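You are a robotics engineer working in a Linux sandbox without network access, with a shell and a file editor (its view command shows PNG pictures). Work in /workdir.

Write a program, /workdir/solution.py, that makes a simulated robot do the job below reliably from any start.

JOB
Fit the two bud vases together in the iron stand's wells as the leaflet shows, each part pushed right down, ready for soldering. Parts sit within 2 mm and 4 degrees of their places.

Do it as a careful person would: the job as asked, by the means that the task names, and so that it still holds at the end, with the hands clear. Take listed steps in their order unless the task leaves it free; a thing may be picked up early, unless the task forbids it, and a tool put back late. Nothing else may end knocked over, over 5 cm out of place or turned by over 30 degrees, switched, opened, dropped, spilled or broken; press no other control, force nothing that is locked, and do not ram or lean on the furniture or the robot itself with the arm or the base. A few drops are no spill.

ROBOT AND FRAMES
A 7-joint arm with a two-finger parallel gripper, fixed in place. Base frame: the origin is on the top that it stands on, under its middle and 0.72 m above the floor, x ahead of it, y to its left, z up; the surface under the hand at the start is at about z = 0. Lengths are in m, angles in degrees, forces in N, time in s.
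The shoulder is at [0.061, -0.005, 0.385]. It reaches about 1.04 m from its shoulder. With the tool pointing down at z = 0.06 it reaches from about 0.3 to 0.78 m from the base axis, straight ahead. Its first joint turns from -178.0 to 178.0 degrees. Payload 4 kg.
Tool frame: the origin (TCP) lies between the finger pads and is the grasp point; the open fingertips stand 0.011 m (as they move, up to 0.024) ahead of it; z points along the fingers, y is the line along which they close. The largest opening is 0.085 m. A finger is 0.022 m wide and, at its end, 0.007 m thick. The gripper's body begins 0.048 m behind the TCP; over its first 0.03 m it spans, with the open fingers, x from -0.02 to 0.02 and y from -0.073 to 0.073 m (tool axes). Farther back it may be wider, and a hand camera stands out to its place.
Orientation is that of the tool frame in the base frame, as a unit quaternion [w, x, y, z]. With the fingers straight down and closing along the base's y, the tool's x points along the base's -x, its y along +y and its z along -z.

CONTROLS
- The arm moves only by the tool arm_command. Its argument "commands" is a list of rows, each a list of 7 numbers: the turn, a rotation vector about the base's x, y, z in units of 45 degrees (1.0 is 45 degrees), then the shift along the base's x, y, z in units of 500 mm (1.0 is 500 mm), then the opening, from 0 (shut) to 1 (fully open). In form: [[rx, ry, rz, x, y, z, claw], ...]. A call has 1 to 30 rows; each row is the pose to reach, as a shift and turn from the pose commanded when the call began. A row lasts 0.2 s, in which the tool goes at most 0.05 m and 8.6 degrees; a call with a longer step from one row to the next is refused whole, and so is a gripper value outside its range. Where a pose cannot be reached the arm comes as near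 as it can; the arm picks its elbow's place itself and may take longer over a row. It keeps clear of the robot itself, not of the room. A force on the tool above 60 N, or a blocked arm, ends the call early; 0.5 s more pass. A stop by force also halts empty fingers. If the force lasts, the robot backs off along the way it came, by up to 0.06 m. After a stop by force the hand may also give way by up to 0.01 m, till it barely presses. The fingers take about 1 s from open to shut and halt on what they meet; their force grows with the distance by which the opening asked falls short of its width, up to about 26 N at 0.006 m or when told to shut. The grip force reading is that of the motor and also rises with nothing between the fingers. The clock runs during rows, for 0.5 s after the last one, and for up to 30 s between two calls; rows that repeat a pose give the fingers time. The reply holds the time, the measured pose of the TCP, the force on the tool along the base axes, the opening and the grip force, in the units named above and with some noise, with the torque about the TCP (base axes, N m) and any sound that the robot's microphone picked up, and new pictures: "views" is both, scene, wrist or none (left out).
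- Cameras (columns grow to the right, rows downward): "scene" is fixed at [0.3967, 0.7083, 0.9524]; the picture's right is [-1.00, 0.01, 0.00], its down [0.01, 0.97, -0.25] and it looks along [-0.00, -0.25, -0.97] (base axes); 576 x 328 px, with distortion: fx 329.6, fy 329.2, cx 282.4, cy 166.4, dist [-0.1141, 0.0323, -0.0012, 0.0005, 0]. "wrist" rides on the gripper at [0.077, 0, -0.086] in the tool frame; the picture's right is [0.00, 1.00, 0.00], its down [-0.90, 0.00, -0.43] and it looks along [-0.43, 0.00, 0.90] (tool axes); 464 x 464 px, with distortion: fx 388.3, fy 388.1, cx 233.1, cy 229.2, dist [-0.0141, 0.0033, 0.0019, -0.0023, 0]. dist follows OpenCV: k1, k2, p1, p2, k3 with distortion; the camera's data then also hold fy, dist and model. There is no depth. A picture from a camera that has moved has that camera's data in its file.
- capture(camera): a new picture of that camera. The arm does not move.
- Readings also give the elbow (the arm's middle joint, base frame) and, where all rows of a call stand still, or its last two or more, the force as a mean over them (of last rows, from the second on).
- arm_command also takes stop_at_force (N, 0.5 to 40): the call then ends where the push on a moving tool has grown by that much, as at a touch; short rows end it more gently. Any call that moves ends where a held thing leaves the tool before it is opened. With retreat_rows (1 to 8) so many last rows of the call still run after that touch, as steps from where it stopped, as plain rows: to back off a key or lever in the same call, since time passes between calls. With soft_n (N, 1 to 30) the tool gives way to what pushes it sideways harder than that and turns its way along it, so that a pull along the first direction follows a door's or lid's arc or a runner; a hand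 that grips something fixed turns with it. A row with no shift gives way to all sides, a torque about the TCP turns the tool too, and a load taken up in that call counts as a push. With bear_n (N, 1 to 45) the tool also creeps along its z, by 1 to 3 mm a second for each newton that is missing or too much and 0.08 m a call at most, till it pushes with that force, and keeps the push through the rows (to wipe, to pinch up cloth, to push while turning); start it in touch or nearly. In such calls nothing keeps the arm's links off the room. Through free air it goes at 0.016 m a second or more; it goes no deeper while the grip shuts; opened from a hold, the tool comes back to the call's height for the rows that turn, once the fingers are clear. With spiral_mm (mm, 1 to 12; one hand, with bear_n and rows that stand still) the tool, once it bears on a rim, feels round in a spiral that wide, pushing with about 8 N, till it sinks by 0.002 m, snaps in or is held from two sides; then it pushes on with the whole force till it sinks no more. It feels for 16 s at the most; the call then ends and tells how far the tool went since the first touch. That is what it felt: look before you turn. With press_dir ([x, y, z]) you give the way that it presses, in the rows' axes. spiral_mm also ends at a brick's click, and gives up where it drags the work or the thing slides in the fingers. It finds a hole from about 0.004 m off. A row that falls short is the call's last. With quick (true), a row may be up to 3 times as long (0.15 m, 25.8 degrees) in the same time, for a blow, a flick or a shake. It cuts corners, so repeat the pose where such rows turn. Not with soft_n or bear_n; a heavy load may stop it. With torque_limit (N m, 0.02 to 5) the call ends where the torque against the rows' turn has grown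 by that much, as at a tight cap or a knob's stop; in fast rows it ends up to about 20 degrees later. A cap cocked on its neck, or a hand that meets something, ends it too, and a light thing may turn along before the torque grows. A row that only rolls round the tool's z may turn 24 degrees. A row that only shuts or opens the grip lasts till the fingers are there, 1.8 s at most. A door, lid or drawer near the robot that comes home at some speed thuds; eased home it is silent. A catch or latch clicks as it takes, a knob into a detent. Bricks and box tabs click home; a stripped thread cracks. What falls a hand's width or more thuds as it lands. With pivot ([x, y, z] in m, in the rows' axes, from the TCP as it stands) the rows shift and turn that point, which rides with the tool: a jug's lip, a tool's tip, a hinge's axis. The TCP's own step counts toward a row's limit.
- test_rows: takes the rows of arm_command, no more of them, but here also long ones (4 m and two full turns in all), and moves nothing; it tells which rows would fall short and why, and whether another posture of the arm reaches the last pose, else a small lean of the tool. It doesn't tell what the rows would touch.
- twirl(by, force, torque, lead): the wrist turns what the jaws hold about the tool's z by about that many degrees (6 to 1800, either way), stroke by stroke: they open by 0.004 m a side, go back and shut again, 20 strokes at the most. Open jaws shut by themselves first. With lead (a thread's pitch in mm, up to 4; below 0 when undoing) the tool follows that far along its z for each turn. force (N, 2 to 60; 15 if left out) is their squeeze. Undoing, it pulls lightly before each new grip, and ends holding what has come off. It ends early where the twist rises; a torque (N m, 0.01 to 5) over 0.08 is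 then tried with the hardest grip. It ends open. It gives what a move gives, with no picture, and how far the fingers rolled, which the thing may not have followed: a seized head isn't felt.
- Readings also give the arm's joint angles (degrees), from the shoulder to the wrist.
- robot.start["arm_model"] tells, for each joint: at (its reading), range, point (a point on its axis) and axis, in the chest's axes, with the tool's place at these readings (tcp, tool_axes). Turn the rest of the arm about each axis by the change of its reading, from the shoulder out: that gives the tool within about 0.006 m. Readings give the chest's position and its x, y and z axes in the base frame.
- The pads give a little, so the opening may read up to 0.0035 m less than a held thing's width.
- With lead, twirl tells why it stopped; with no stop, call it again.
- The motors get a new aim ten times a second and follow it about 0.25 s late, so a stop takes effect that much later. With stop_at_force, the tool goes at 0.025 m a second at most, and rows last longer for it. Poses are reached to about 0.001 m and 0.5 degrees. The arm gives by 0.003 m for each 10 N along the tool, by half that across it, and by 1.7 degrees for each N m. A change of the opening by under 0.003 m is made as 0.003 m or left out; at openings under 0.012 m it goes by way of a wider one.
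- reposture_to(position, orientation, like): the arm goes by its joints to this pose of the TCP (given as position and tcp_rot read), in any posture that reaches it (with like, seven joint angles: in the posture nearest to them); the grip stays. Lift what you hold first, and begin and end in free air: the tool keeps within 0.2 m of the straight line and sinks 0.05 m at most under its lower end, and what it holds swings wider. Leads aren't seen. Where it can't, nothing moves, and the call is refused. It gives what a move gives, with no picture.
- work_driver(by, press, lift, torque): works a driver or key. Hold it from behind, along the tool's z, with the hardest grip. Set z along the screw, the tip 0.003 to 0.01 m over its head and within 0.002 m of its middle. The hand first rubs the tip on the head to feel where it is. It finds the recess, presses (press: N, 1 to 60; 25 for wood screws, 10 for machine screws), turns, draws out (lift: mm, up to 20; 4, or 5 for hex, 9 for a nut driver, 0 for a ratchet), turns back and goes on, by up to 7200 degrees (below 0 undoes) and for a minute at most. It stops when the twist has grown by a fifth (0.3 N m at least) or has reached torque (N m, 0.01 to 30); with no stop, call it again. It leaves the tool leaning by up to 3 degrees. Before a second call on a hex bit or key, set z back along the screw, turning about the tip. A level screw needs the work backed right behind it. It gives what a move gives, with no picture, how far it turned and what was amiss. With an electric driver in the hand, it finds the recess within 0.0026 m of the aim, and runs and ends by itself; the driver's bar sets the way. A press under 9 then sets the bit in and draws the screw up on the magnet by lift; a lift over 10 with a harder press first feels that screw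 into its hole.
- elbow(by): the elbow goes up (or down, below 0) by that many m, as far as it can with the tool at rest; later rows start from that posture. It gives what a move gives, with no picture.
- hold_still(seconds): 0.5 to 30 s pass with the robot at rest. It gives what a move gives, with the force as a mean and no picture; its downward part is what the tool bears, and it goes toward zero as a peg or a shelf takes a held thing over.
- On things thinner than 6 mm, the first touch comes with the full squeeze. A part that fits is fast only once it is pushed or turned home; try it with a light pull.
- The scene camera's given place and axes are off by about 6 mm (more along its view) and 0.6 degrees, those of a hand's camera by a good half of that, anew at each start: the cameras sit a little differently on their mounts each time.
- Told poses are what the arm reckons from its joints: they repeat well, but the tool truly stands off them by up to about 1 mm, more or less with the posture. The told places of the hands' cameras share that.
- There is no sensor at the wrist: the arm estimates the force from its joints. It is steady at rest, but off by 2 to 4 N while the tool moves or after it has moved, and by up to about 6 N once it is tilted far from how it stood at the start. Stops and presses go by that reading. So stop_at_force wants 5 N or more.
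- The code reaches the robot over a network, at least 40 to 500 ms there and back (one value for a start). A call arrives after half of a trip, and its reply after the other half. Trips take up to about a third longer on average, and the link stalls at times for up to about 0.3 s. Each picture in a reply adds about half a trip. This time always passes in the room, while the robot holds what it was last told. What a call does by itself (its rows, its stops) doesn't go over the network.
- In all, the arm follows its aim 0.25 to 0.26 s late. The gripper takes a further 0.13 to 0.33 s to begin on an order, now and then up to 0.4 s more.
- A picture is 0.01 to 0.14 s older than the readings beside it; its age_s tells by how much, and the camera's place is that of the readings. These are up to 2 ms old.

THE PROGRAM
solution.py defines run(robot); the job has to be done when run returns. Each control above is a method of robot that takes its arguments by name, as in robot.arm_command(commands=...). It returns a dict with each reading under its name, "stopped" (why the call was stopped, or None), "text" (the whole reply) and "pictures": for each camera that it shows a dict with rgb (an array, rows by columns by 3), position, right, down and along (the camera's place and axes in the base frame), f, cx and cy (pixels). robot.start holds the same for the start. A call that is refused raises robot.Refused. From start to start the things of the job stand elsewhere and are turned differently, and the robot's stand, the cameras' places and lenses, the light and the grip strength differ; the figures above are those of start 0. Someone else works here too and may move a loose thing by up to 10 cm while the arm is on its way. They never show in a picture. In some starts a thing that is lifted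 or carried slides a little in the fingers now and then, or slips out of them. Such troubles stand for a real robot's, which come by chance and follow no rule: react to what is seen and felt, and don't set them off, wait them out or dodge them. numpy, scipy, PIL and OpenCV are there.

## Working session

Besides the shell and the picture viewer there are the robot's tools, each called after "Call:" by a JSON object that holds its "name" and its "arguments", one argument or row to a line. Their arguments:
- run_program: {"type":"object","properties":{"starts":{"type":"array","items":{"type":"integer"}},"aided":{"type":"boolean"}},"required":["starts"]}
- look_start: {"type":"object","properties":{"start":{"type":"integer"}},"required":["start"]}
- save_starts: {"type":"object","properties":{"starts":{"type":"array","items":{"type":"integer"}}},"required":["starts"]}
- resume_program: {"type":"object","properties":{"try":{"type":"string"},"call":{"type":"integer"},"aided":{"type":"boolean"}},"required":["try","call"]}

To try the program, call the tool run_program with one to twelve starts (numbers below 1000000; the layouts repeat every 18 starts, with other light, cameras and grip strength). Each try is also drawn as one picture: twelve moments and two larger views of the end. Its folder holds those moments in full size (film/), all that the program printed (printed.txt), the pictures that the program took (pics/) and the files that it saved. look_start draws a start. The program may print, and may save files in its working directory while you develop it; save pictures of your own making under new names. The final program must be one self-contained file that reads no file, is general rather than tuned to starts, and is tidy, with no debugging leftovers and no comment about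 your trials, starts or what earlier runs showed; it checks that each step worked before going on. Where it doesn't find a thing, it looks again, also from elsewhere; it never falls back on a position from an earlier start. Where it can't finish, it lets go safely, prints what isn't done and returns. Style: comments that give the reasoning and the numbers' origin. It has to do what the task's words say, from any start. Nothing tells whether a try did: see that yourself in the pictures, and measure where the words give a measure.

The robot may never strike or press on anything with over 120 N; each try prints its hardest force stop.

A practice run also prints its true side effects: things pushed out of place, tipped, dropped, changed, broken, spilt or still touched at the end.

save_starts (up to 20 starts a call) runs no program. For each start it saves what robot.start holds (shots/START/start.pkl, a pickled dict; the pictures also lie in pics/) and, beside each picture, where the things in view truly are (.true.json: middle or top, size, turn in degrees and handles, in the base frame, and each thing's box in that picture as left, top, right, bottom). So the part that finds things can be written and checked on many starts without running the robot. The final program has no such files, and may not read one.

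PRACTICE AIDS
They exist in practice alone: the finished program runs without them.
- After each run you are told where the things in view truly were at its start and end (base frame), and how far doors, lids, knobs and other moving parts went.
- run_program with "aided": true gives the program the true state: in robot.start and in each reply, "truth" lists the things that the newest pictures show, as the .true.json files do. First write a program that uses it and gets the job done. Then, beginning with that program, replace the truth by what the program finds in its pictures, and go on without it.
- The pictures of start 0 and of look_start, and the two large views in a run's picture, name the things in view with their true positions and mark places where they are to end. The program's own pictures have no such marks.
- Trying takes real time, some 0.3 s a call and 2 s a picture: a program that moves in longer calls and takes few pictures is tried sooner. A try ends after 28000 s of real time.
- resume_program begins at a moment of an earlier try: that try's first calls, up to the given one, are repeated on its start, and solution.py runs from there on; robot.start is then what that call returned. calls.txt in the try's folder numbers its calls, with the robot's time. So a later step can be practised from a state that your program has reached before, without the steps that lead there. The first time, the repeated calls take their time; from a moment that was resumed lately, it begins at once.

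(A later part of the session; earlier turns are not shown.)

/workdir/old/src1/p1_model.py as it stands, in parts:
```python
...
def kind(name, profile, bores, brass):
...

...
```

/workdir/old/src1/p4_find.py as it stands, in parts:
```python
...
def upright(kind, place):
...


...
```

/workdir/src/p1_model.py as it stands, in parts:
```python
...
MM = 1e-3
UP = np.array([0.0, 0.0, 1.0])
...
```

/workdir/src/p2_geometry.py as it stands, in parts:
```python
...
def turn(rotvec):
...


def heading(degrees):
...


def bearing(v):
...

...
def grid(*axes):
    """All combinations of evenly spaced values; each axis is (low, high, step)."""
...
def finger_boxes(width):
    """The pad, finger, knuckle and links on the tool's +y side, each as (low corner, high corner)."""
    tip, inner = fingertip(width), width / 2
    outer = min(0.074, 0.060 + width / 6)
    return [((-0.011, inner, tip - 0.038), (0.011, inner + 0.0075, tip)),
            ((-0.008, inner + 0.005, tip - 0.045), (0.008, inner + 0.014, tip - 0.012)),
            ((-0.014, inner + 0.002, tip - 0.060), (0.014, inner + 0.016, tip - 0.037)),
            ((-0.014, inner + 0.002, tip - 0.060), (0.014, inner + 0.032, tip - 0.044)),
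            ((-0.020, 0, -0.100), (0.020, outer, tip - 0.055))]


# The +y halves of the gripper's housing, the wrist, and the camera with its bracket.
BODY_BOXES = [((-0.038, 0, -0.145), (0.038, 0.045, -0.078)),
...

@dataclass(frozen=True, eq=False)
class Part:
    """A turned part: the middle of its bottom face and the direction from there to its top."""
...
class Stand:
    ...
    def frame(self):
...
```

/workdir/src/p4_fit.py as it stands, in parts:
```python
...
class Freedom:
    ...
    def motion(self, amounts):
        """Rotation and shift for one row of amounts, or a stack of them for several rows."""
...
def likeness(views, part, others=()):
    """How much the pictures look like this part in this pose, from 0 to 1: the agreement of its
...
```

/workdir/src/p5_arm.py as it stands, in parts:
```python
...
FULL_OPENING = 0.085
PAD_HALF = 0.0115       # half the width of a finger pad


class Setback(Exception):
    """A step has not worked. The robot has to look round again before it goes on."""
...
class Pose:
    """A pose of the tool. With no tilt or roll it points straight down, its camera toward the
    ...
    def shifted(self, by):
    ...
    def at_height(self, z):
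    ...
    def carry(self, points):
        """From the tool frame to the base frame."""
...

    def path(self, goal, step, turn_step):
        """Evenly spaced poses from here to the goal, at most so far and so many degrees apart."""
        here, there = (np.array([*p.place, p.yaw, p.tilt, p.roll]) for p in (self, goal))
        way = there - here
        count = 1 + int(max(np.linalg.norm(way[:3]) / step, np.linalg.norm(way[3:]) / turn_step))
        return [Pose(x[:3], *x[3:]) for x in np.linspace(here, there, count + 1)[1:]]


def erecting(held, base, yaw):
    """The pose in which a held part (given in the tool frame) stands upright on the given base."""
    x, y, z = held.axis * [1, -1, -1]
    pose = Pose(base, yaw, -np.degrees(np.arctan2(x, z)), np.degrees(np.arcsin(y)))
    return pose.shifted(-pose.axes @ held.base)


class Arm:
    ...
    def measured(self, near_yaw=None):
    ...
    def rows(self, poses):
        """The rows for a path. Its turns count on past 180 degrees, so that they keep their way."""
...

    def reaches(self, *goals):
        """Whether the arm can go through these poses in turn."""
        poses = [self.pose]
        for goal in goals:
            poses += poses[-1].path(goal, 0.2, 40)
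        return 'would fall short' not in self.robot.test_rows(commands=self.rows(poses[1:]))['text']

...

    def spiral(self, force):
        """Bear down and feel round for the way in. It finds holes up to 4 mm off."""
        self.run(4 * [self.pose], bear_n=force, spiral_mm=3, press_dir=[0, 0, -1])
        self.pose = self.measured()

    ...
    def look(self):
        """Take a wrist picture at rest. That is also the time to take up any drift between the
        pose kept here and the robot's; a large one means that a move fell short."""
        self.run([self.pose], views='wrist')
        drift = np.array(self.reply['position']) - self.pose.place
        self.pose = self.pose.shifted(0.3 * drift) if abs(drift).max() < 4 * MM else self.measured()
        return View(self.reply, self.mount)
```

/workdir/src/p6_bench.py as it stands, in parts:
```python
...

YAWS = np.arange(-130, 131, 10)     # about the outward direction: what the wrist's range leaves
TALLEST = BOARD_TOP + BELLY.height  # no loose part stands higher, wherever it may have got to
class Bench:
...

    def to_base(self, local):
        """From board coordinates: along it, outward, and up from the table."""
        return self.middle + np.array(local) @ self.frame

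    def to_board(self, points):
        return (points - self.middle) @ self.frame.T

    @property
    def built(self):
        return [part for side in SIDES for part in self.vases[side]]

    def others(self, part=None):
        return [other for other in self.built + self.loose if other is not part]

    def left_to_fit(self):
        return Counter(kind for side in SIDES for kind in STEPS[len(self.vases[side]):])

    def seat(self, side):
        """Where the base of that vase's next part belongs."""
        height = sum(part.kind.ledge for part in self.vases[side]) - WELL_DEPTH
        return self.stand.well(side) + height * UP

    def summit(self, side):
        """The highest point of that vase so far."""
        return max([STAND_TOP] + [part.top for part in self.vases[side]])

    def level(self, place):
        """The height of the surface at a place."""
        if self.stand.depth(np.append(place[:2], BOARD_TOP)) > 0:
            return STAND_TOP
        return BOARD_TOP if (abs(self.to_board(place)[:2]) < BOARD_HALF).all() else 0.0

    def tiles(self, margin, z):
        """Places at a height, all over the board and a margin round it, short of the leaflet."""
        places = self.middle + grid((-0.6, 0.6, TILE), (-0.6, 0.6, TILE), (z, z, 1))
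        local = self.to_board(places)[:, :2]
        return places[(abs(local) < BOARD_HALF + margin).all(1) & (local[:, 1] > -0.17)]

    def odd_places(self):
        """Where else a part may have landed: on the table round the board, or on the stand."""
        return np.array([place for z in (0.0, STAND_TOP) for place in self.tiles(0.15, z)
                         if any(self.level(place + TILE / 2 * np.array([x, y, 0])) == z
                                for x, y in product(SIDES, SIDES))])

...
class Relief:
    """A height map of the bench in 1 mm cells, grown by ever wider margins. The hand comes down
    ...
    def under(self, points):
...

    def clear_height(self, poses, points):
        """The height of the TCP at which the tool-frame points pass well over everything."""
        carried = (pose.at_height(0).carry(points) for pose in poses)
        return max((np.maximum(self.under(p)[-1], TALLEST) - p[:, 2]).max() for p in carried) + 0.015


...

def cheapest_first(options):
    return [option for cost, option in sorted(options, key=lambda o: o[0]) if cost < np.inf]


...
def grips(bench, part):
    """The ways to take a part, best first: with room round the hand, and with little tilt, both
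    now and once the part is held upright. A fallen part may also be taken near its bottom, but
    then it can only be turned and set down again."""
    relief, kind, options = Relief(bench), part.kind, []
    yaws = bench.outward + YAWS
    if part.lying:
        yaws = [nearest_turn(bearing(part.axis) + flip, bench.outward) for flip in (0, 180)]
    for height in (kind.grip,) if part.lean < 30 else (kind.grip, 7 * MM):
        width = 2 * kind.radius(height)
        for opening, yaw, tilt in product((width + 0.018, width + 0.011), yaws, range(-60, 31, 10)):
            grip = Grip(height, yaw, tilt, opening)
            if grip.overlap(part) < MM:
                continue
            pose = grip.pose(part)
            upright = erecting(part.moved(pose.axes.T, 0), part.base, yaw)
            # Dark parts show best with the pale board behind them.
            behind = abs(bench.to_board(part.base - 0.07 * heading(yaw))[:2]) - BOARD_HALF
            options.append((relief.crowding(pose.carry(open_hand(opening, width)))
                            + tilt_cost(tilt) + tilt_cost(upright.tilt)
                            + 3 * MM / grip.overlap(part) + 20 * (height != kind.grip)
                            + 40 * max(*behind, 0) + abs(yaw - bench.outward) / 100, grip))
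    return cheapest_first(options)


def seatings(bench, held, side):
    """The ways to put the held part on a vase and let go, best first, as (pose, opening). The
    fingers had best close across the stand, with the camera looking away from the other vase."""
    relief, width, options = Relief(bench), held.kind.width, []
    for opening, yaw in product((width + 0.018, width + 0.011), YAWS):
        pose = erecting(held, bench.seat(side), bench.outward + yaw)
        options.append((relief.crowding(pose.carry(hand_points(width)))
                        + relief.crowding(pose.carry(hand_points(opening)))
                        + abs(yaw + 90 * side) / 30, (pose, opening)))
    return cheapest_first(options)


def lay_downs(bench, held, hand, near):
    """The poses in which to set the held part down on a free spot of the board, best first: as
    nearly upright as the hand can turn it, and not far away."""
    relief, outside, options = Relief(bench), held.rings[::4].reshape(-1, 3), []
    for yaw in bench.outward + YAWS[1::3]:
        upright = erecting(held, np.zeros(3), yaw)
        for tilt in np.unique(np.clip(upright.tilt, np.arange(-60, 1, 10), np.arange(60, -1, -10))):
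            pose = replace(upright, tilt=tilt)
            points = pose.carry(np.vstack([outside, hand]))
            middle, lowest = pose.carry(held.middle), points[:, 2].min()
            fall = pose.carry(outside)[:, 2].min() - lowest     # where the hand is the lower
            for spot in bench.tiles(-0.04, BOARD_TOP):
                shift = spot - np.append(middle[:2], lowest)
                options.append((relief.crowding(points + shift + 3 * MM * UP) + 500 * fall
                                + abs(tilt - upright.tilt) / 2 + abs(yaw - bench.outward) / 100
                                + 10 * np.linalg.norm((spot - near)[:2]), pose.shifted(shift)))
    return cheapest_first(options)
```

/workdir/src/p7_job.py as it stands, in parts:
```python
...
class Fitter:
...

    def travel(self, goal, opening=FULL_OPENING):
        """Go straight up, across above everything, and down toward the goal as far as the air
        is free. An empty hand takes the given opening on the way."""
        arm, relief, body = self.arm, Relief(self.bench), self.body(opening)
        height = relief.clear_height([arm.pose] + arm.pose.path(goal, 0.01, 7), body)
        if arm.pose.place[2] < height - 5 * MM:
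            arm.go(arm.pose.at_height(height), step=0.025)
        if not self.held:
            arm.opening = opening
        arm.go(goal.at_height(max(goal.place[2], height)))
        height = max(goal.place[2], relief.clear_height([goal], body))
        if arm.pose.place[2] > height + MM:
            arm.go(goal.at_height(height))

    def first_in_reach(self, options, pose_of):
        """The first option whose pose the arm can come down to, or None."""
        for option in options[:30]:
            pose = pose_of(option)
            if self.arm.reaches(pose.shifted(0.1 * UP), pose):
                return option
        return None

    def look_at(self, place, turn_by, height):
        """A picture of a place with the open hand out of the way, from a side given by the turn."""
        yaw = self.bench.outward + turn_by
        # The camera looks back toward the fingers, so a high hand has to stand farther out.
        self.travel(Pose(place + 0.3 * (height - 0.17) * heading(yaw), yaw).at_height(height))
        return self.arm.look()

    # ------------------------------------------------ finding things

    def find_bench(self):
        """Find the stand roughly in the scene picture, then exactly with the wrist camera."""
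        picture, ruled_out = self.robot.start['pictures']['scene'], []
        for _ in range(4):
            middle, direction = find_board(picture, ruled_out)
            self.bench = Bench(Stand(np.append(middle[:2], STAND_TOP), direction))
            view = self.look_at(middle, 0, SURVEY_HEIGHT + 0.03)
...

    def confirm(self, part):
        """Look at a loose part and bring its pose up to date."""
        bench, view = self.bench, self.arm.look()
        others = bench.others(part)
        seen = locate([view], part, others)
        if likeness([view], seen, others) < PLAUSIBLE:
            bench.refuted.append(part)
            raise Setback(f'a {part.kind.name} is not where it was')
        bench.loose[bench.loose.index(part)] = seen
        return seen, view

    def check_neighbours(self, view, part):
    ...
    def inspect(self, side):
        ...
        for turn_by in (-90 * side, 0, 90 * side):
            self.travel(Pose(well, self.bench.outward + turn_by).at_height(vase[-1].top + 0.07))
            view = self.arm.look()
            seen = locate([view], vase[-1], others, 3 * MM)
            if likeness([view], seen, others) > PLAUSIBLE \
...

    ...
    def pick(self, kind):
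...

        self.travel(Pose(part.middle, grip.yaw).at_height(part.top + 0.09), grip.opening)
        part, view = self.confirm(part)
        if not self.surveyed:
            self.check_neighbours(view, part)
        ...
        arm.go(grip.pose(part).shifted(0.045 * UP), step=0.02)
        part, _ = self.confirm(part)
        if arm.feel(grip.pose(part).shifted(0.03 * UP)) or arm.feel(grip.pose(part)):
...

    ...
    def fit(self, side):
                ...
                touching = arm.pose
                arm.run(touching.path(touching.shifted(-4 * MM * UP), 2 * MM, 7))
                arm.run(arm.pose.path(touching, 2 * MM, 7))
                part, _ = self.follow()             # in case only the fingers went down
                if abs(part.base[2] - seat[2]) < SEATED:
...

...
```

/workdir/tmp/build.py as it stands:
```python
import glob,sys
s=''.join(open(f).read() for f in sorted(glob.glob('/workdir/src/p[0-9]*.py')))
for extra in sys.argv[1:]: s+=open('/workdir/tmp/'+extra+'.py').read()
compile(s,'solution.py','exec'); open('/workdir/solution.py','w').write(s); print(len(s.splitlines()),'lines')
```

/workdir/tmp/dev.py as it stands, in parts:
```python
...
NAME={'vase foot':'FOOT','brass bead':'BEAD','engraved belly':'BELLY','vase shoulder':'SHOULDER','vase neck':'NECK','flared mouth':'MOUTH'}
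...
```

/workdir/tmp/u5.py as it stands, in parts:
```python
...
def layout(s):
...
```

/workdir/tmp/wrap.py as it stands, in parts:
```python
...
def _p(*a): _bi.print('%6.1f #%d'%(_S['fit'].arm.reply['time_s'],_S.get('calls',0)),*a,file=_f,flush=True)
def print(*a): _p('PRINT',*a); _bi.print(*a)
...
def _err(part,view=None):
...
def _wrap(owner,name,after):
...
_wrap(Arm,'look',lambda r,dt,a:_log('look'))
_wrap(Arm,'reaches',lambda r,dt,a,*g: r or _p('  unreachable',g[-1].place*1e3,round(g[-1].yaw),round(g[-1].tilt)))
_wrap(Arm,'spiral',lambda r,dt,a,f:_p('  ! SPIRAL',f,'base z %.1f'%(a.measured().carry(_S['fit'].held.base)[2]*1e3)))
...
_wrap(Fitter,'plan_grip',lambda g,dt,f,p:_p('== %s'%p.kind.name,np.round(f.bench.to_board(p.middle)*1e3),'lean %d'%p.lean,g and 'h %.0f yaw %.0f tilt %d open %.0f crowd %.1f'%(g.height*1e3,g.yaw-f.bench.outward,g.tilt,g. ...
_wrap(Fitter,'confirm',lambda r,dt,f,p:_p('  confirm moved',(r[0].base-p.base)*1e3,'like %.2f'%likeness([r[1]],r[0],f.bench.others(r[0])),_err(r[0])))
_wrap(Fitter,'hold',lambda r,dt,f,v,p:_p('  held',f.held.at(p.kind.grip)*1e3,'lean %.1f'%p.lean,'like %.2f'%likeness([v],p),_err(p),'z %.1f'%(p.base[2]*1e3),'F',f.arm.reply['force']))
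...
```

Call:
{"name": "run_program", "arguments": {
  "starts": [5],
  "aided": true
}}

```text
start 5: the program ran to its end; ended at 49 s after 28 calls; force stops 0; side effects: none; picture: runs/011_start5/film.png
truly, at the start (base frame, m): vase foot middle [0.661, -0.072, 0.036], turned -94.0 degrees; vase foot middle [0.661, 0.241, 0.036], turned -55.0 degrees; brass bead middle [0.584, -0.027, 0.017], turned 46.0 degrees; brass bead middle [0.627, 0.113, 0.017], turned 171.0 degrees; engraved belly middle [0.658, -0.169, 0.055], turned 51.0 degrees; engraved belly middle [0.556, 0.298, 0.055], turned -79.0 degrees; vase shoulder middle [0.508, -0.041, 0.036], turned 2.0 degrees; vase shoulder middle [0.469, 0.243, 0.036], turned -150.0 degrees; brass bead middle [0.638, 0.163, 0.017], turned 139.0 degrees; brass bead middle [0.565, 0.2, 0.017], turned 90.0 degrees; vase neck middle [0.565, -0.15, 0.035], turned 90.0 degrees; vase neck middle [0.493, 0.145, 0.035], turned 149.0 degrees; flared mouth middle [0.67, 0.012, 0.026], turned -89.0 degrees; flared mouth middle [0.635, 0.31, 0.026], turned 90.0 degrees; iron soldering stand middle [0.56, 0.085, 0.023], turned 90.0 degrees; vase parts board middle [0.56, 0.085, 0.01], turned 90.0 degrees
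truly, at the end (base frame, m): vase foot middle [0.661, -0.072, 0.036], turned -94.0 degrees; vase foot middle [0.661, 0.241, 0.036], turned -55.0 degrees; brass bead middle [0.584, -0.027, 0.017], turned 46.0 degrees; brass bead middle [0.627, 0.113, 0.017], turned 171.0 degrees; engraved belly middle [0.658, -0.169, 0.055], turned 51.0 degrees; engraved belly middle [0.556, 0.298, 0.055], turned -79.0 degrees; vase shoulder middle [0.508, -0.041, 0.036], turned 2.0 degrees; vase shoulder middle [0.469, 0.243, 0.036], turned -150.0 degrees; brass bead middle [0.638, 0.163, 0.017], turned 139.0 degrees; brass bead middle [0.565, 0.2, 0.017], turned 90.0 degrees; vase neck middle [0.565, -0.15, 0.035], turned 90.0 degrees; vase neck middle [0.493, 0.145, 0.035], turned 149.0 degrees; flared mouth middle [0.67, 0.012, 0.026], turned -89.0 degrees; flared mouth middle [0.635, 0.31, 0.026], turned 90.0 degrees; iron soldering stand middle [0.56, 0.085, 0.023], turned 90.0 degrees; vase parts board middle [0.56, 0.085, 0.01], turned 90.0 degrees
30.4, 25.2, 97.3, 30.4, 64.4, -113.9] [0.17, 0.185, 0.746] t 15.5 meas -60 -40
tilt [0.5601, 0.0988, 0.26] [57.2, 44.8, 29.9, 97.6, 37.8, 52.9, -120.3] [0.227, 0.2479, 0.681] t 17.0 meas -60 -50
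turn [0.56, 0.0503, 0.2598] [5.7, 54.1, 47.6, 87.9, 108.4, -101.1, -30.3] [0.4029, 0.0271, 0.6281] t 23.4 meas 90 -50
untilt [0.5598, 0.0494, 0.3508] [43.4, 43.9, 74.4, 80.2, 138.1, -86.3, -61.7] [0.2821, 0.1961, 0.684] t 25.6 meas 90 0
high [0.5605, 0.0496, 0.4005] [44.1, 51.4, 93.9, 73.3, 126.8, -103.4, -145.0] [0.3071, 0.2228, 0.642] t 28.9 meas 0 0
time_s: 42.2
position: [0.56, 0.0505, 0.3998]
tcp_rot: [0.001, 1.0, -0.002, 0.002]
force: [0.5, -1.2, -0.5]
wrist_torque: [0.27, 0.12, 0.21]
width: 0.0851
grasp_force: 0.1
joint angles: [6.8, 27.0, 1.9, 72.3, -0.7, 80.6, -5.3]
elbow: [0.2499, 0.0169, 0.7599]
chest position: [0.0001, -0.0001, 0.3849]
chest axes: [[1.0, 0.0, 0.0], [0.0, 1.0, 0.0], [0.0, 0.0, 1.0]]
repostured [0.56, 0.0505, 0.3998] [6.8, 27.0, 1.9, 72.3, -0.7, 80.6, -5.3] [0.2499, 0.0169, 0.7599] t 42.2 meas 0 0
after [0.56, 0.0504, 0.3497] [6.7, 28.7, 1.7, 78.8, -0.7, 72.4, -5.2] [0.261, 0.018, 0.7541] t 43.2 meas 0 0
far [0.7408, 0.05, 0.3496] [4.2, 67.1, 2.7, 2.2, -2.6, 110.6, -4.3] [0.4471, 0.0229, 0.548] t 45.8 meas 0 0
time_s: 45.8
position: [0.7408, 0.05, 0.3496]
tcp_rot: [0.001, 1.0, -0.003, 0.002]
force: [-0.4, -0.8, -0.1]
wrist_torque: [-0.06, -0.09, -0.09]
width: 0.0851
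grasp_force: 0.0
joint angles: [4.2, 67.1, 2.7, 2.2, -2.6, 110.6, -4.3]
elbow: [0.4471, 0.0229, 0.548]
out of reach, approached as far as the arm can: row 6 (row 6: joint 4 at its end (1 is at the shoulder); short by 0.023 m and 0.0 degrees)
joints allow a turn about the tool's z of: [170.0, -180.0]
chest position: [0.0001, -0.0001, 0.3849]
chest axes: [[1.0, 0.0, 0.0], [0.0, 1.0, 0.0], [0.0, 0.0, 1.0]] None
far again [0.7408, 0.0501, 0.35] [4.2, 67.1, 2.7, 2.2, -2.6, 110.6, -4.3] [0.4471, 0.0231, 0.5492] t 46.6 meas 0 0
time_s: 46.6
position: [0.7408, 0.0501, 0.35]
tcp_rot: [0.001, 1.0, -0.003, 0.002]
force: [-0.4, -0.6, 0.1]
mean force: [-0.47, -0.66, 0.04]
wrist_torque: [-0.1, -0.09, -0.1]
width: 0.0851
grasp_force: 0.1
joint angles: [4.2, 67.1, 2.7, 2.2, -2.6, 110.6, -4.3]
elbow: [0.4471, 0.0231, 0.5492]
joints allow a turn about the tool's z of: [170.0, -180.0]
chest position: [0.0001, -0.0001, 0.3849]
chest axes: [[1.0, 0.0, 0.0], [0.0, 1.0, 0.0], [0.0, 0.0, 1.0]]
back [0.5595, 0.05, 0.3495] [9.8, 28.8, 6.9, 78.8, -3.4, 72.8, -2.6] [0.261, 0.029, 0.7532] t 49.2 meas 0 0
```

```bash
cd /workdir && head -c 7000 runs/011_start5/printed.txt
```

```text
up [0.4783, 0.1251, 0.3305] [-15.5, 29.3, -48.5, 93.2, 23.2, 68.2, 141.9] [0.2521, -0.061, 0.754] t 1.1 meas 180 0
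a [0.5583, 0.13, 0.2595] [24.9, 35.8, 17.3, 85.4, -11.6, 60.6, -94.9] [0.2871, 0.0991, 0.7252] t 11.3 meas -90 0
TEST [0.49   0.1475 0.053 ] 120 20 True 7 would fall short: row 6, 7 (row 6: joint 7 at its end (1 is at the shoulder); short by 0.002 m and 26.0 degrees; another posture of the arm reaches the last pose)
TEST [0.49   0.1475 0.053 ] 120 20 False 7 every row is in reach
TEST [0.49   0.1475 0.053 ] 130 10 True 7 would fall short: row 5, 6, 7 (row 5: joint 7 at its end (1 is at the shoulder); short by 0.003 m and 50.0 degrees; another posture of the arm reaches the last pose)
TEST [0.49   0.1475 0.053 ] 130 10 False 7 every row is in reach
TEST [0.49   0.1475 0.053 ] 160 10 True 8 would fall short: row 6, 7 (row 6: joint 7 at its end (1 is at the shoulder); short by 0.001 m and 18.0 degrees; another posture of the arm reaches the last pose)
TEST [0.49   0.1475 0.053 ] 160 10 False 8 every row is in reach
TEST [0.49   0.1475 0.053 ] 170 10 True 8 would fall short: row 5, 6, 7 (row 5: joint 7 at its end (1 is at the shoulder); short by 0.002 m and 46.0 degrees; another posture of the arm reaches the last pose)
TEST [0.49   0.1475 0.053 ] 170 10 False 8 every row is in reach
TEST [0.49   0.1475 0.053 ] -150 10 True 3 every row is in reach
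TEST [0.49   0.1475 0.053 ] -150 10 False 3 every row is in reach
TEST [0.49   0.1475 0.053 ] -170 10 True 4 every row is in reach
TEST [0.49   0.1475 0.053 ] -170 10 False 4 every row is in reach
tilt [0.4906, 0.148, 0.3303] [60.8, 30.4, 25.2, 97.3, 30.4, 64.4, -113.9] [0.17, 0.185, 0.746] t 15.5 meas -60 -40
tilt [0.5601, 0.0988, 0.26] [57.2, 44.8, 29.9, 97.6, 37.8, 52.9, -120.3] [0.227, 0.2479, 0.681] t 17.0 meas -60 -50
turn [0.56, 0.0503, 0.2598] [5.7, 54.1, 47.6, 87.9, 108.4, -101.1, -30.3] [0.4029, 0.0271, 0.6281] t 23.4 meas 90 -50
untilt [0.5598, 0.0494, 0.3508] [43.4, 43.9, 74.4, 80.2, 138.1, -86.3, -61.7] [0.2821, 0.1961, 0.684] t 25.6 meas 90 0
high [0.5605, 0.0496, 0.4005] [44.1, 51.4, 93.9, 73.3, 126.8, -103.4, -145.0] [0.3071, 0.2228, 0.642] t 28.9 meas 0 0
time_s: 42.2
position: [0.56, 0.0505, 0.3998]
tcp_rot: [0.001, 1.0, -0.002, 0.002]
force: [0.5, -1.2, -0.5]
wrist_torque: [0.27, 0.12, 0.21]
width: 0.0851
grasp_force: 0.1
joint angles: [6.8, 27.0, 1.9, 72.3, -0.7, 80.6, -5.3]
elbow: [0.2499, 0.0169, 0.7599]
chest position: [0.0001, -0.0001, 0.3849]
chest axes: [[1.0, 0.0, 0.0], [0.0, 1.0, 0.0], [0.0, 0.0, 1.0]]
repostured [0.56, 0.0505, 0.3998] [6.8, 27.0, 1.9, 72.3, -0.7, 80.6, -5.3] [0.2499, 0.0169, 0.7599] t 42.2 meas 0 0
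after [0.56, 0.0504, 0.3497] [6.7, 28.7, 1.7, 78.8, -0.7, 72.4, -5.2] [0.261, 0.018, 0.7541] t 43.2 meas 0 0
far [0.7408, 0.05, 0.3496] [4.2, 67.1, 2.7, 2.2, -2.6, 110.6, -4.3] [0.4471, 0.0229, 0.548] t 45.8 meas 0 0
time_s: 45.8
position: [0.7408, 0.05, 0.3496]
tcp_rot: [0.001, 1.0, -0.003, 0.002]
force: [-0.4, -0.8, -0.1]
wrist_torque: [-0.06, -0.09, -0.09]
width: 0.0851
grasp_force: 0.0
joint angles: [4.2, 67.1, 2.7, 2.2, -2.6, 110.6, -4.3]
elbow: [0.4471, 0.0229, 0.548]
out of reach, approached as far as the arm can: row 6 (row 6: joint 4 at its end (1 is at the shoulder); short by 0.023 m and 0.0 degrees)
joints allow a turn about the tool's z of: [170.0, -180.0]
chest position: [0.0001, -0.0001, 0.3849]
chest axes: [[1.0, 0.0, 0.0], [0.0, 1.0, 0.0], [0.0, 0.0, 1.0]] None
far again [0.7408, 0.0501, 0.35] [4.2, 67.1, 2.7, 2.2, -2.6, 110.6, -4.3] [0.4471, 0.0231, 0.5492] t 46.6 meas 0 0
time_s: 46.6
position: [0.7408, 0.0501, 0.35]
tcp_rot: [0.001, 1.0, -0.003, 0.002]
force: [-0.4, -0.6, 0.1]
mean force: [-0.47, -0.66, 0.04]
wrist_torque: [-0.1, -0.09, -0.1]
width: 0.0851
grasp_force: 0.1
joint angles: [4.2, 67.1, 2.7, 2.2, -2.6, 110.6, -4.3]
elbow: [0.4471, 0.0231, 0.5492]
joints allow a turn about the tool's z of: [170.0, -180.0]
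chest position: [0.0001, -0.0001, 0.3849]
chest axes: [[1.0, 0.0, 0.0], [0.0, 1.0, 0.0], [0.0, 0.0, 1.0]]
back [0.5595, 0.05, 0.3495] [9.8, 28.8, 6.9, 78.8, -3.4, 72.8, -2.6] [0.261, 0.029, 0.7532] t 49.2 meas 0 0
```

```bash
cd /workdir && cat > tmp/u6.py <<'E'
__name__='x'
exec(open('/workdir/tmp/u5.py').read())
for s in range(18):
    st=pickle.load(open(f'/workdir/shots/{s}/start.pkl','rb')); b,_=layout(s)
    sh=np.array(st['arm_model']['point'][1])+st['chest position']
    d=sorted((round(float(np.linalg.norm((p.middle-sh)[:2])),3),p.kind.name) for p in b.loose)
    T=json.load(open(f'/workdir/shots/{s}/pics/000_scene.true.json'))['things']
    print(s,sh,st['position'],d[0],d[-2:],[(t['name'][-5:],np.round(b.to_board(np.array(t['centre']))[:2],2).tolist(),round((t['yaw']-b.outward)%180)) for t in T if t['name'] not in NAME and 'stand' not in t['name'] and 'board' not in t['name']])
E
python3 tmp/u6.py
```

```text
0 [ 0.061 -0.005  0.385] [0.4887, 0.2373, 0.2705] (0.435, 'shoulder') [(0.675, 'foot'), (0.676, 'mouth')] [('brush', [-0.41, -0.12], 6), (' dish', [-0.39, 0.13], 90)]Traceback (most recent call last):
  File "/workdir/tmp/u6.py", line 8, in <module>
    print(s,sh,st['position'],d[0],d[-2:],[(t['name'][-5:],np.round(b.to_board(np.array(t['centre']))[:2],2).tolist(),round((t['yaw']-b.outward)%180)) for t in T if t['name'] not in NAME and 'stand' not in t['name'] and 'board' not in t['name']])
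                                                                                                                             ~^^^^^^^
KeyError: 'yaw'
```

```bash
cd /workdir && sed -i "s/t\['yaw'\]/t.get('yaw',0)/" tmp/u6.py && python3 tmp/u6.py
```

```text
0 [ 0.061 -0.005  0.385] [0.4887, 0.2373, 0.2705] (0.435, 'shoulder') [(0.675, 'foot'), (0.676, 'mouth')] [('brush', [-0.41, -0.12], 6), (' dish', [-0.39, 0.13], 90)]
1 [ 0.065 -0.     0.385] [0.0227, 0.4591, 0.3149] (0.43, 'shoulder') [(0.642, 'neck'), (0.708, 'mouth')] [('aflet', [-0.03, -0.28], 95), (' cord', [0.55, -0.4], 135)]
2 [ 0.058 -0.005  0.385] [0.5396, 0.0652, 0.3156] (0.362, 'belly') [(0.623, 'foot'), (0.68, 'mouth')] []
3 [ 0.065 -0.001  0.385] [0.1063, 0.5074, 0.3169] (0.445, 'shoulder') [(0.655, 'bead'), (0.656, 'foot')] [('aflet', [-0.0, -0.28], 84)]
4 [ 0.059 -0.005  0.385] [0.5227, 0.1494, 0.2609] (0.425, 'foot') [(0.677, 'foot'), (0.695, 'mouth')] [('brush', [-0.42, -0.11], 6), (' dish', [-0.4, 0.14], 90)]
5 [ 0.059 -0.005  0.385] [0.4783, 0.1256, 0.2548] (0.451, 'shoulder') [(0.651, 'foot'), (0.657, 'mouth')] []
6 [ 0.058 -0.005  0.385] [0.4307, 0.0971, 0.2575] (0.424, 'neck') [(0.647, 'bead'), (0.666, 'foot')] [('brush', [-0.41, -0.12], 6), ('brush', [-0.38, -0.35], 128)]
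7 [ 0.06  -0.006  0.385] [0.4453, 0.1919, 0.3163] (0.422, 'bead') [(0.646, 'neck'), (0.695, 'mouth')] [('brush', [-0.4, -0.12], 6), ('aflet', [-0.07, -0.29], 86)]
8 [ 0.064 -0.003  0.385] [0.2761, 0.3348, 0.3617] (0.397, 'shoulder') [(0.581, 'bead'), (0.585, 'foot')] [('aflet', [-0.05, -0.25], 93)]
9 [ 0.059 -0.005  0.385] [0.4904, -0.2341, 0.3161] (0.351, 'belly') [(0.594, 'foot'), (0.641, 'mouth')] [('brush', [-0.41, -0.11], 6), (' dish', [-0.39, 0.14], 90)]
10 [ 0.061 -0.005  0.385] [0.5072, -0.1253, 0.301] (0.388, 'belly') [(0.638, 'foot'), (0.678, 'mouth')] [('brush', [-0.41, -0.11], 6), (' dish', [-0.39, 0.13], 90)]
11 [ 0.065 -0.001  0.385] [0.1304, 0.4149, 0.3399] (0.441, 'neck') [(0.667, 'bead'), (0.725, 'mouth')] [('aflet', [0.04, -0.29], 88)]
12 [ 0.064 -0.004  0.385] [0.3413, 0.3244, 0.2747] (0.419, 'bead') [(0.64, 'neck'), (0.692, 'mouth')] [('aflet', [-0.08, -0.26], 94)]
13 [ 0.056 -0.004  0.385] [0.4646, -0.0145, 0.359] (0.37, 'shoulder') [(0.574, 'neck'), (0.642, 'mouth')] [('aflet', [-0.0, -0.25], 87)]
14 [ 0.062 -0.005  0.385] [0.4983, 0.2777, 0.3106] (0.426, 'shoulder') [(0.652, 'foot'), (0.708, 'mouth')] [('brush', [-0.4, -0.1], 6), (' dish', [-0.38, 0.14], 90)]
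15 [ 0.065 -0.     0.385] [0.0535, 0.4309, 0.3506] (0.416, 'foot') [(0.635, 'neck'), (0.642, 'belly')] [('aflet', [0.02, -0.29], 92)]
16 [ 0.057 -0.004  0.385] [0.4516, 0.0886, 0.3598] (0.444, 'shoulder') [(0.669, 'bead'), (0.67, 'foot')] [('brush', [-0.42, -0.11], 6), ('brush', [-0.39, -0.34], 128)]
17 [ 0.058 -0.005  0.385] [0.4992, 0.1005, 0.3142] (0.411, 'shoulder') [(0.611, 'neck'), (0.642, 'foot')] []
```

```bash
cd /workdir && python3 - <<'E'
s=open('src/p5_arm.py').read()
s=s.replace('''PAD_HALF = 0.0115       # half the width of a finger pad
''','''PAD_HALF = 0.011        # half the width of a finger pad
SHOULDER_JOINT = np.array([0.061, -0.005, 0.385])
WRIST_JOINT = np.array([0, 0, -0.31])       # in the tool frame, from the arm's model
EASY_REACH = 0.71       # from shoulder to wrist, with the elbow still bent by 30 degrees
''')
old=s[s.index("    def path(self, goal, step, turn_step):"):s.index("def erecting(")]
new='''    @property
    def overreach(self):
        """How much farther out the wrist is than the arm easily reaches."""
        wrist = self.carry(WRIST_JOINT) - SHOULDER_JOINT
        return max(np.linalg.norm(wrist[:2]) - np.sqrt(EASY_REACH ** 2 - wrist[2] ** 2), 0)

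    def drawn_in(self):
        return self.shifted(-self.overreach * heading(bearing(self.place - SHOULDER_JOINT)))

    def path(self, goals, step, turn_step):
        """Poses from here through the goals, at most so far and so many degrees apart."""
        corners = np.array([[*p.place, p.yaw, p.tilt, p.roll] for p in (self, *goals)])
        poses = []
        for here, way in zip(corners, np.diff(corners, axis=0)):
            n = 1 + int(max(np.linalg.norm(way[:3]) / step, np.linalg.norm(way[3:]) / turn_step))
            poses += [Pose(x[:3], *x[3:]) for x in np.linspace(here, here + way, n + 1)[1:]]
        return poses

    def route(self, goal):
        """The corners of a safe way to a far pose. A tilted hand that turned would circle round
        the line of the forearm and flip the wrist over, so it straightens up first. And high
        over the vases the arm reaches less far."""
        if abs(goal.yaw - self.yaw) < 45 and np.linalg.norm((goal.place - self.place)[:2]) < 0.06:
            return [goal]
        return [Pose(pose.place, pose.yaw).at_height(0.28).drawn_in().at_height(pose.place[2])
                for pose in (self, goal)] + [goal]


'''
s=s.replace(old,new)
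old=s[s.index("    def reaches(self"):s.index("    def spiral(self")]
new='''    def reaches(self, goal):
        """Whether the arm can come down to that pose."""
        above = goal.shifted(0.1 * UP)
        poses = self.pose.path(self.pose.route(above) + [goal], 0.2, 40)
        return 'would fall short' not in self.robot.test_rows(commands=self.rows(poses))['text']

    def run(self, poses, **options):
        """Go through the poses. Returns why the arm stopped early, or None."""
        for first in range(0, len(poses), 24):      # 24 rows turn by less than half a turn
            some = poses[first:first + 24]
            try:
                self.reply = self.robot.arm_command(commands=self.rows(some), **options)
            except self.robot.Refused as refusal:
                raise Setback(f'a move was refused: {refusal}') from refusal
            self.pose = some[-1]
            if self.reply['stopped'] or 'out of reach' in self.reply['text']:
                self.pose = self.measured()         # the next rows count from where it is
                return self.reply['stopped'] or 'fell short'
        return None

    def go(self, *goals, step=0.04):
        """Move through free air."""
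        stopped = self.run(self.pose.path(goals, step, 7))
        if stopped:
            raise Setback(f'the arm {stopped}')

    def feel(self, goal, force=8, step=5 * MM):
        """Move slowly until something is touched; tells whether it was. The force reading is
        up to 4 N off in motion."""
        return bool(self.run(self.pose.path([goal], step, 2), stop_at_force=force))

    @property
    def contorted(self):
        """Whether the wrist has flipped over or the elbow has swung far round, which takes away
        much of the hand's range. That holds for a hand that points down, well above the table."""
        angles = self.reply['joint angles']
        return angles[5] < 0 or abs(angles[2]) > 90

    def untangle(self):
        """Go back to the plain posture, elbow up. The tool swings by up to 0.2 m meanwhile."""
        azimuth = bearing(self.pose.place - SHOULDER_JOINT)
        try:
            self.reply = self.robot.reposture_to(
                position=self.reply['position'], orientation=self.reply['tcp_rot'],
                like=[azimuth, 30, 0, 75, 0, 75, self.pose.yaw - azimuth])
        except self.robot.Refused:
            return                                  # nothing has moved; make do as it is
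        self.pose = self.measured()

'''
s=s.replace(old,new)
s=s.replace('''        """Take a wrist picture at rest. That is also the time to take up any drift between the
        pose kept here and the robot's; a large one means that a move fell short."""''','''        """Take a wrist picture at rest. That is also the time to take up any drift between the
        pose kept here and the robot's."""''')
open('src/p5_arm.py','w').write(s)

s=open('src/p6_bench.py').read()
s=s.replace("YAWS = np.arange(-130, 131, 10)     # about the outward direction: what the wrist's range leaves","YAWS = np.arange(-170, 171, 10)     # of the hand, about the outward direction")
old=s[s.index("    def clear_height(self"):s.index("def cheapest_first")]
new='''    def clear_height(self, pose, points):
        """The height of the TCP at which the tool-frame points pass well over everything."""
        carried = pose.at_height(0).carry(points)
        return (np.maximum(self.under(carried)[-1], TALLEST) - carried[:, 2]).max() + 0.015


def tilt_cost(tilt):
    """A tilted hand sees less and feels less exactly."""
    return abs(tilt) / 10 + (tilt / 20) ** 2


def strain(pose):
    """The cost of a pose to the arm: for reaching far, and for winding the wrist's last joint
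    toward its stops at 175 degrees."""
    wound = abs(pose.yaw - bearing(pose.place - SHOULDER_JOINT))
    return 200 * pose.overreach + wound / 100 + max(wound - 140, 0) / 5 if wound < 180 else np.inf


'''
s=s.replace(old,new)
s=s.replace('''                            + 40 * max(*behind, 0) + abs(yaw - bench.outward) / 100, grip))''','''                            + 40 * max(*behind, 0) + strain(pose.shifted(0.1 * UP)), grip))''')
s=s.replace('''                        + abs(yaw + 90 * side) / 30, (pose, opening)))''','''                        + abs(yaw + 90 * side) / 30 + strain(pose), (pose, opening)))''')
s=s.replace('''    for yaw in bench.outward + YAWS[1::3]:''','''    for yaw in bench.outward + np.arange(-120, 121, 30):''')
s=s.replace('''                                + abs(tilt - upright.tilt) / 2 + abs(yaw - bench.outward) / 100
''','''                                + abs(tilt - upright.tilt) / 2 + strain(pose.shifted(shift))
''')
open('src/p6_bench.py','w').write(s)

s=open('src/p7_job.py').read()
old=s[s.index("    def travel(self"):s.index("    # ------------------------------------------------ finding things")]
new='''    def travel(self, goal, opening=FULL_OPENING):
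        """Go straight up, across above everything, and down toward the goal as far as the air
        is free. An empty hand takes the given opening on the way."""
        arm, relief, body = self.arm, Relief(self.bench), self.body(opening)
        poses = [arm.pose] + arm.pose.path(arm.pose.route(goal), 0.02, 6)
        needed = np.array([max(relief.clear_height(pose, body), pose.place[2]) for pose in poses])
        # Be up at each height 25 mm before it is needed, and stay there as long after.
        places = np.array([pose.place[:2] for pose in poses])
        apart = np.linalg.norm(places[:, None] - places, axis=-1)
        heights = (needed - 2 * np.maximum(apart - 0.025, 0)).max(1)
        if arm.pose.place[2] < heights[0] - 5 * MM:
            arm.go(arm.pose.at_height(heights[0]), step=0.025)
        if not self.held:
            arm.opening = opening
        arm.go(*map(Pose.at_height, poses[1:], heights[1:]), goal.at_height(needed[-1]))

    def first_in_reach(self, options, pose_of):
        """The first option whose pose the arm can come down to, or None."""
        return next((option for option in options[:30] if self.arm.reaches(pose_of(option))), None)

    def look_from(self, pose, opening=FULL_OPENING):
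        """Take the empty hand there, or as near as it reaches, and take a picture."""
        self.travel(pose.drawn_in(), opening)
        if self.arm.contorted:
            self.travel(Pose(self.bench.middle, self.bench.outward).at_height(0.42))
            self.arm.untangle()
            self.travel(pose.drawn_in(), opening)
        return self.arm.look()

    def look_at(self, place, turn_by, height):
        """A picture of a place with the open hand out of the way, from a side given by the turn."""
        yaw = self.bench.outward + turn_by
        # The camera looks back toward the fingers, so a high hand has to stand farther out.
        out = 0.3 * (height - 0.17) * heading(yaw)
        return self.look_from(Pose(place + out, yaw).at_height(height))

'''
s=s.replace(old,new)
s=s.replace('''    def confirm(self, part):
        """Look at a loose part and bring its pose up to date."""
        bench, view = self.bench, self.arm.look()
        others = bench.others(part)
''','''    def confirm(self, part, view):
        """Find a loose part in a fresh picture, and bring its pose up to date."""
        bench, others = self.bench, self.bench.others(part)
''')
s=s.replace("        return seen, view\n","        return seen\n")
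s=s.replace('''            self.travel(Pose(well, self.bench.outward + turn_by).at_height(vase[-1].top + 0.07))
            view = self.arm.look()
''','''            view = self.look_from(Pose(well, self.bench.outward + turn_by).at_height(vase[-1].top + 0.07))
''')
s=s.replace('''        self.travel(Pose(part.middle, grip.yaw).at_height(part.top + 0.09), grip.opening)
        part, view = self.confirm(part)
''','''        view = self.look_from(Pose(part.middle, grip.yaw).at_height(part.top + 0.09), grip.opening)
        part = self.confirm(part, view)
''')
s=s.replace("part, _ = self.confirm(part)","part = self.confirm(part, arm.look())")
s=s.replace('''                arm.run(touching.path(touching.shifted(-4 * MM * UP), 2 * MM, 7))
                arm.run(arm.pose.path(touching, 2 * MM, 7))
''','''                arm.run(touching.path([touching.shifted(-4 * MM * UP)], 2 * MM, 7))
                arm.run(arm.pose.path([touching], 2 * MM, 7))
''')
open('src/p7_job.py','w').write(s)

s=open('tmp/wrap.py').read()
s=s.replace("""lambda r,dt,f,p:_p('  confirm moved',(r[0].base-p.base)*1e3,'like %.2f'%likeness([r[1]],r[0],f.bench.others(r[0])),_err(r[0])))""","""lambda r,dt,f,p,v:_p('  confirm moved',(r.base-p.base)*1e3,'like %.2f'%likeness([v],r,f.bench.others(r)),_err(r)))""")
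s=s.replace("""lambda r,dt,a,*g: r or _p('  unreachable',g[-1].place*1e3,round(g[-1].yaw),round(g[-1].tilt)))""","""lambda r,dt,a,g: r or _p('  unreachable',g.place*1e3,round(g.yaw),round(g.tilt)))
_wrap(Arm,'untangle',lambda r,dt,a:_p('  ! untangle',a.reply['joint angles']))""")
open('tmp/wrap.py','w').write(s)
E
(python3 tmp/u5.py 0 9 > tmp/a.txt & python3 tmp/u5.py 9 18 > tmp/b.txt; wait); cat tmp/a.txt tmp/b.txt
```

```text
start 0 False 14 [0.336 0.456 0.   ] 45.0
start 1 False 14 [0.336 0.456 0.   ] 45.0
start 2 True 14 [0.51  0.135 0.   ] 0.0
    neck [-117.    5.   34.] yaw -60.0 tilt 10 open 40 crowd 2.5
start 3 True 14 [0.336 0.456 0.   ] 45.0
    neck [  47. -102.   34.] yaw 90.0 tilt 0 open 33 crowd 10.0
start 4 False 14 [0.324 0.456 0.   ] 45.0
    bead [ 44. -58.  17.] yaw 10.0 tilt -10 open 46 crowd 5.0
start 5 True 14 [0.56  0.085 0.   ] 0.0
    bead [-112.   24.   17.] yaw -50.0 tilt 10 open 46 crowd 2.5
    bead [115.   5.  17.] yaw 50.0 tilt 10 open 46 crowd 2.5
    neck [ 60. -67.  34.] yaw 50.0 tilt -30 open 40 crowd 10.0
start 6 False 14 [0.372 0.426 0.   ] 45.0
start 7 False 14 [0.342 0.45  0.   ] 45.0
start 8 True 14 [0.301 0.421 0.   ] 45.0
    bead [-114.  -11.   17.] yaw -70.0 tilt 10 open 46 crowd 2.5
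    neck [-63. -60.  34.] yaw -120.0 tilt 20 open 33 crowd 25.0
start 9 False 14 [0.504 0.138 0.   ] 0.0
start 10 False 14 [0.51  0.132 0.   ] 0.0
start 11 True 14 [0.336 0.456 0.   ] 45.0
    shoulder [ 30. -84.  36.] yaw 60.0 tilt -10 open 31 crowd 2.5
    mouth [255.  99.  26.] yaw 60.0 tilt -10 open 62 crowd 2.5
start 12 True 14 [0.336 0.456 0.   ] 45.0
start 13 True 14 [0.51  0.135 0.   ] 0.0
    mouth [-36. -81.  26.] yaw 50.0 tilt -20 open 62 crowd 2.5
start 14 False 14 [0.336 0.438 0.   ] 45.0
start 15 True 14 [0.336 0.456 0.   ] 45.0
start 16 False 14 [0.324 0.462 0.   ] 45.0
    shoulder [-57. -80.  36.] yaw 60.0 tilt -10 open 31 crowd 2.5
start 17 True 14 [0.56  0.085 0.   ] 0.0
    bead [ 253. -108.   17.] yaw 30.0 tilt 0 open 46 crowd 10.0
    neck [-117.    1.   34.] yaw -60.0 tilt 10 open 40 crowd 2.5
```

```bash
cd /workdir && python3 - <<'E'
s=open('src/p2_geometry.py').read()
a=s.index("# The +y halves of the gripper's housing"); b=s.index('@dataclass(frozen=True, eq=False)\nclass Part:')
new='''# The +y halves of the camera and its bracket; then housing and wrist as (radius, from z, to z).
CAMERA_BOXES = [((0.030, 0, -0.135), (0.110, 0.025, -0.066)),
                ((0.000, 0, -0.190), (0.085, 0.050, -0.130))]
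WRIST_CYLINDERS = [(0.040, -0.145, -0.075), (0.047, -0.340, -0.145)]


@cache
def hand_points(width):
    """Points all over the outside of the hand, in the tool frame."""
    points = []
    for low, high in finger_boxes(width) + CAMERA_BOXES:
        box = grid(*((a, b, min(b - a, 0.01)) for a, b in zip(low, high)))
        points.append(box[(np.isclose(box, low) | np.isclose(box, high)).any(1)])
    for radius, back, front in WRIST_CYLINDERS:
        angle, z = grid((0, np.pi, 0.2), (back, front, 0.01)).T
        points.append(np.c_[radius * np.cos(angle), radius * np.sin(angle), z])
    points = np.vstack(points)
    return np.vstack([points, points * [1, -1, 1]])


'''
s=s[:a]+new+s[b:]
s=s.replace("((-0.020, 0, -0.100), (0.020, outer, tip - 0.055))]","((-0.020, 0, -0.110), (0.020, outer, tip - 0.055))]")
open('src/p2_geometry.py','w').write(s)
E
(python3 tmp/u5.py 0 9 > tmp/a.txt & python3 tmp/u5.py 9 18 > tmp/b.txt; wait); cat tmp/a.txt tmp/b.txt | grep -v "^start.*False 14 \[0.3.*xx"; ls runs/010_start2/film | head -20
```

```text
start 0 False 14 [0.336 0.456 0.   ] 45.0
start 1 False 14 [0.336 0.456 0.   ] 45.0
start 2 True 14 [0.51  0.135 0.   ] 0.0
    neck [-117.    5.   34.] yaw -50.0 tilt 10 open 40 crowd 2.5
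start 3 True 14 [0.336 0.456 0.   ] 45.0
    neck [  47. -102.   34.] yaw 90.0 tilt 0 open 33 crowd 10.0
start 4 False 14 [0.324 0.456 0.   ] 45.0
    bead [ 44. -58.  17.] yaw 10.0 tilt -10 open 46 crowd 5.0
start 5 True 14 [0.56  0.085 0.   ] 0.0
    bead [-112.   24.   17.] yaw -50.0 tilt 10 open 46 crowd 2.5
    bead [115.   5.  17.] yaw 50.0 tilt 10 open 46 crowd 2.5
    neck [ 60. -67.  34.] yaw 120.0 tilt 10 open 33 crowd 10.0
start 6 False 14 [0.372 0.426 0.   ] 45.0
start 7 False 14 [0.342 0.45  0.   ] 45.0
start 8 True 14 [0.301 0.421 0.   ] 45.0
    bead [-114.  -11.   17.] yaw -60.0 tilt 10 open 46 crowd 2.5
    neck [-63. -60.  34.] yaw -120.0 tilt 20 open 33 crowd 25.0
start 9 False 14 [0.504 0.138 0.   ] 0.0
start 10 False 14 [0.51  0.132 0.   ] 0.0
start 11 True 14 [0.336 0.456 0.   ] 45.0
    mouth [255.  99.  26.] yaw 60.0 tilt -10 open 62 crowd 2.5
start 12 True 14 [0.336 0.456 0.   ] 45.0
start 13 True 14 [0.51  0.135 0.   ] 0.0
start 14 False 14 [0.336 0.438 0.   ] 45.0
start 15 True 14 [0.336 0.456 0.   ] 45.0
start 16 False 14 [0.324 0.462 0.   ] 45.0
start 17 True 14 [0.56  0.085 0.   ] 0.0
    bead [ 253. -108.   17.] yaw 30.0 tilt 0 open 46 crowd 10.0
    neck [-117.    1.   34.] yaw -50.0 tilt 10 open 40 crowd 2.5
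00_0s.png
01_22s.png
02_62s.png
03_88s.png
04_128s.png
05_161s.png
06_233s.png
07_289s.png
08_402s.png
09_497s.png
10_645s.png
11_716s.png
```

```bash
cd /workdir && python3 tmp/build.py wrap
```

```text
1507 lines
```

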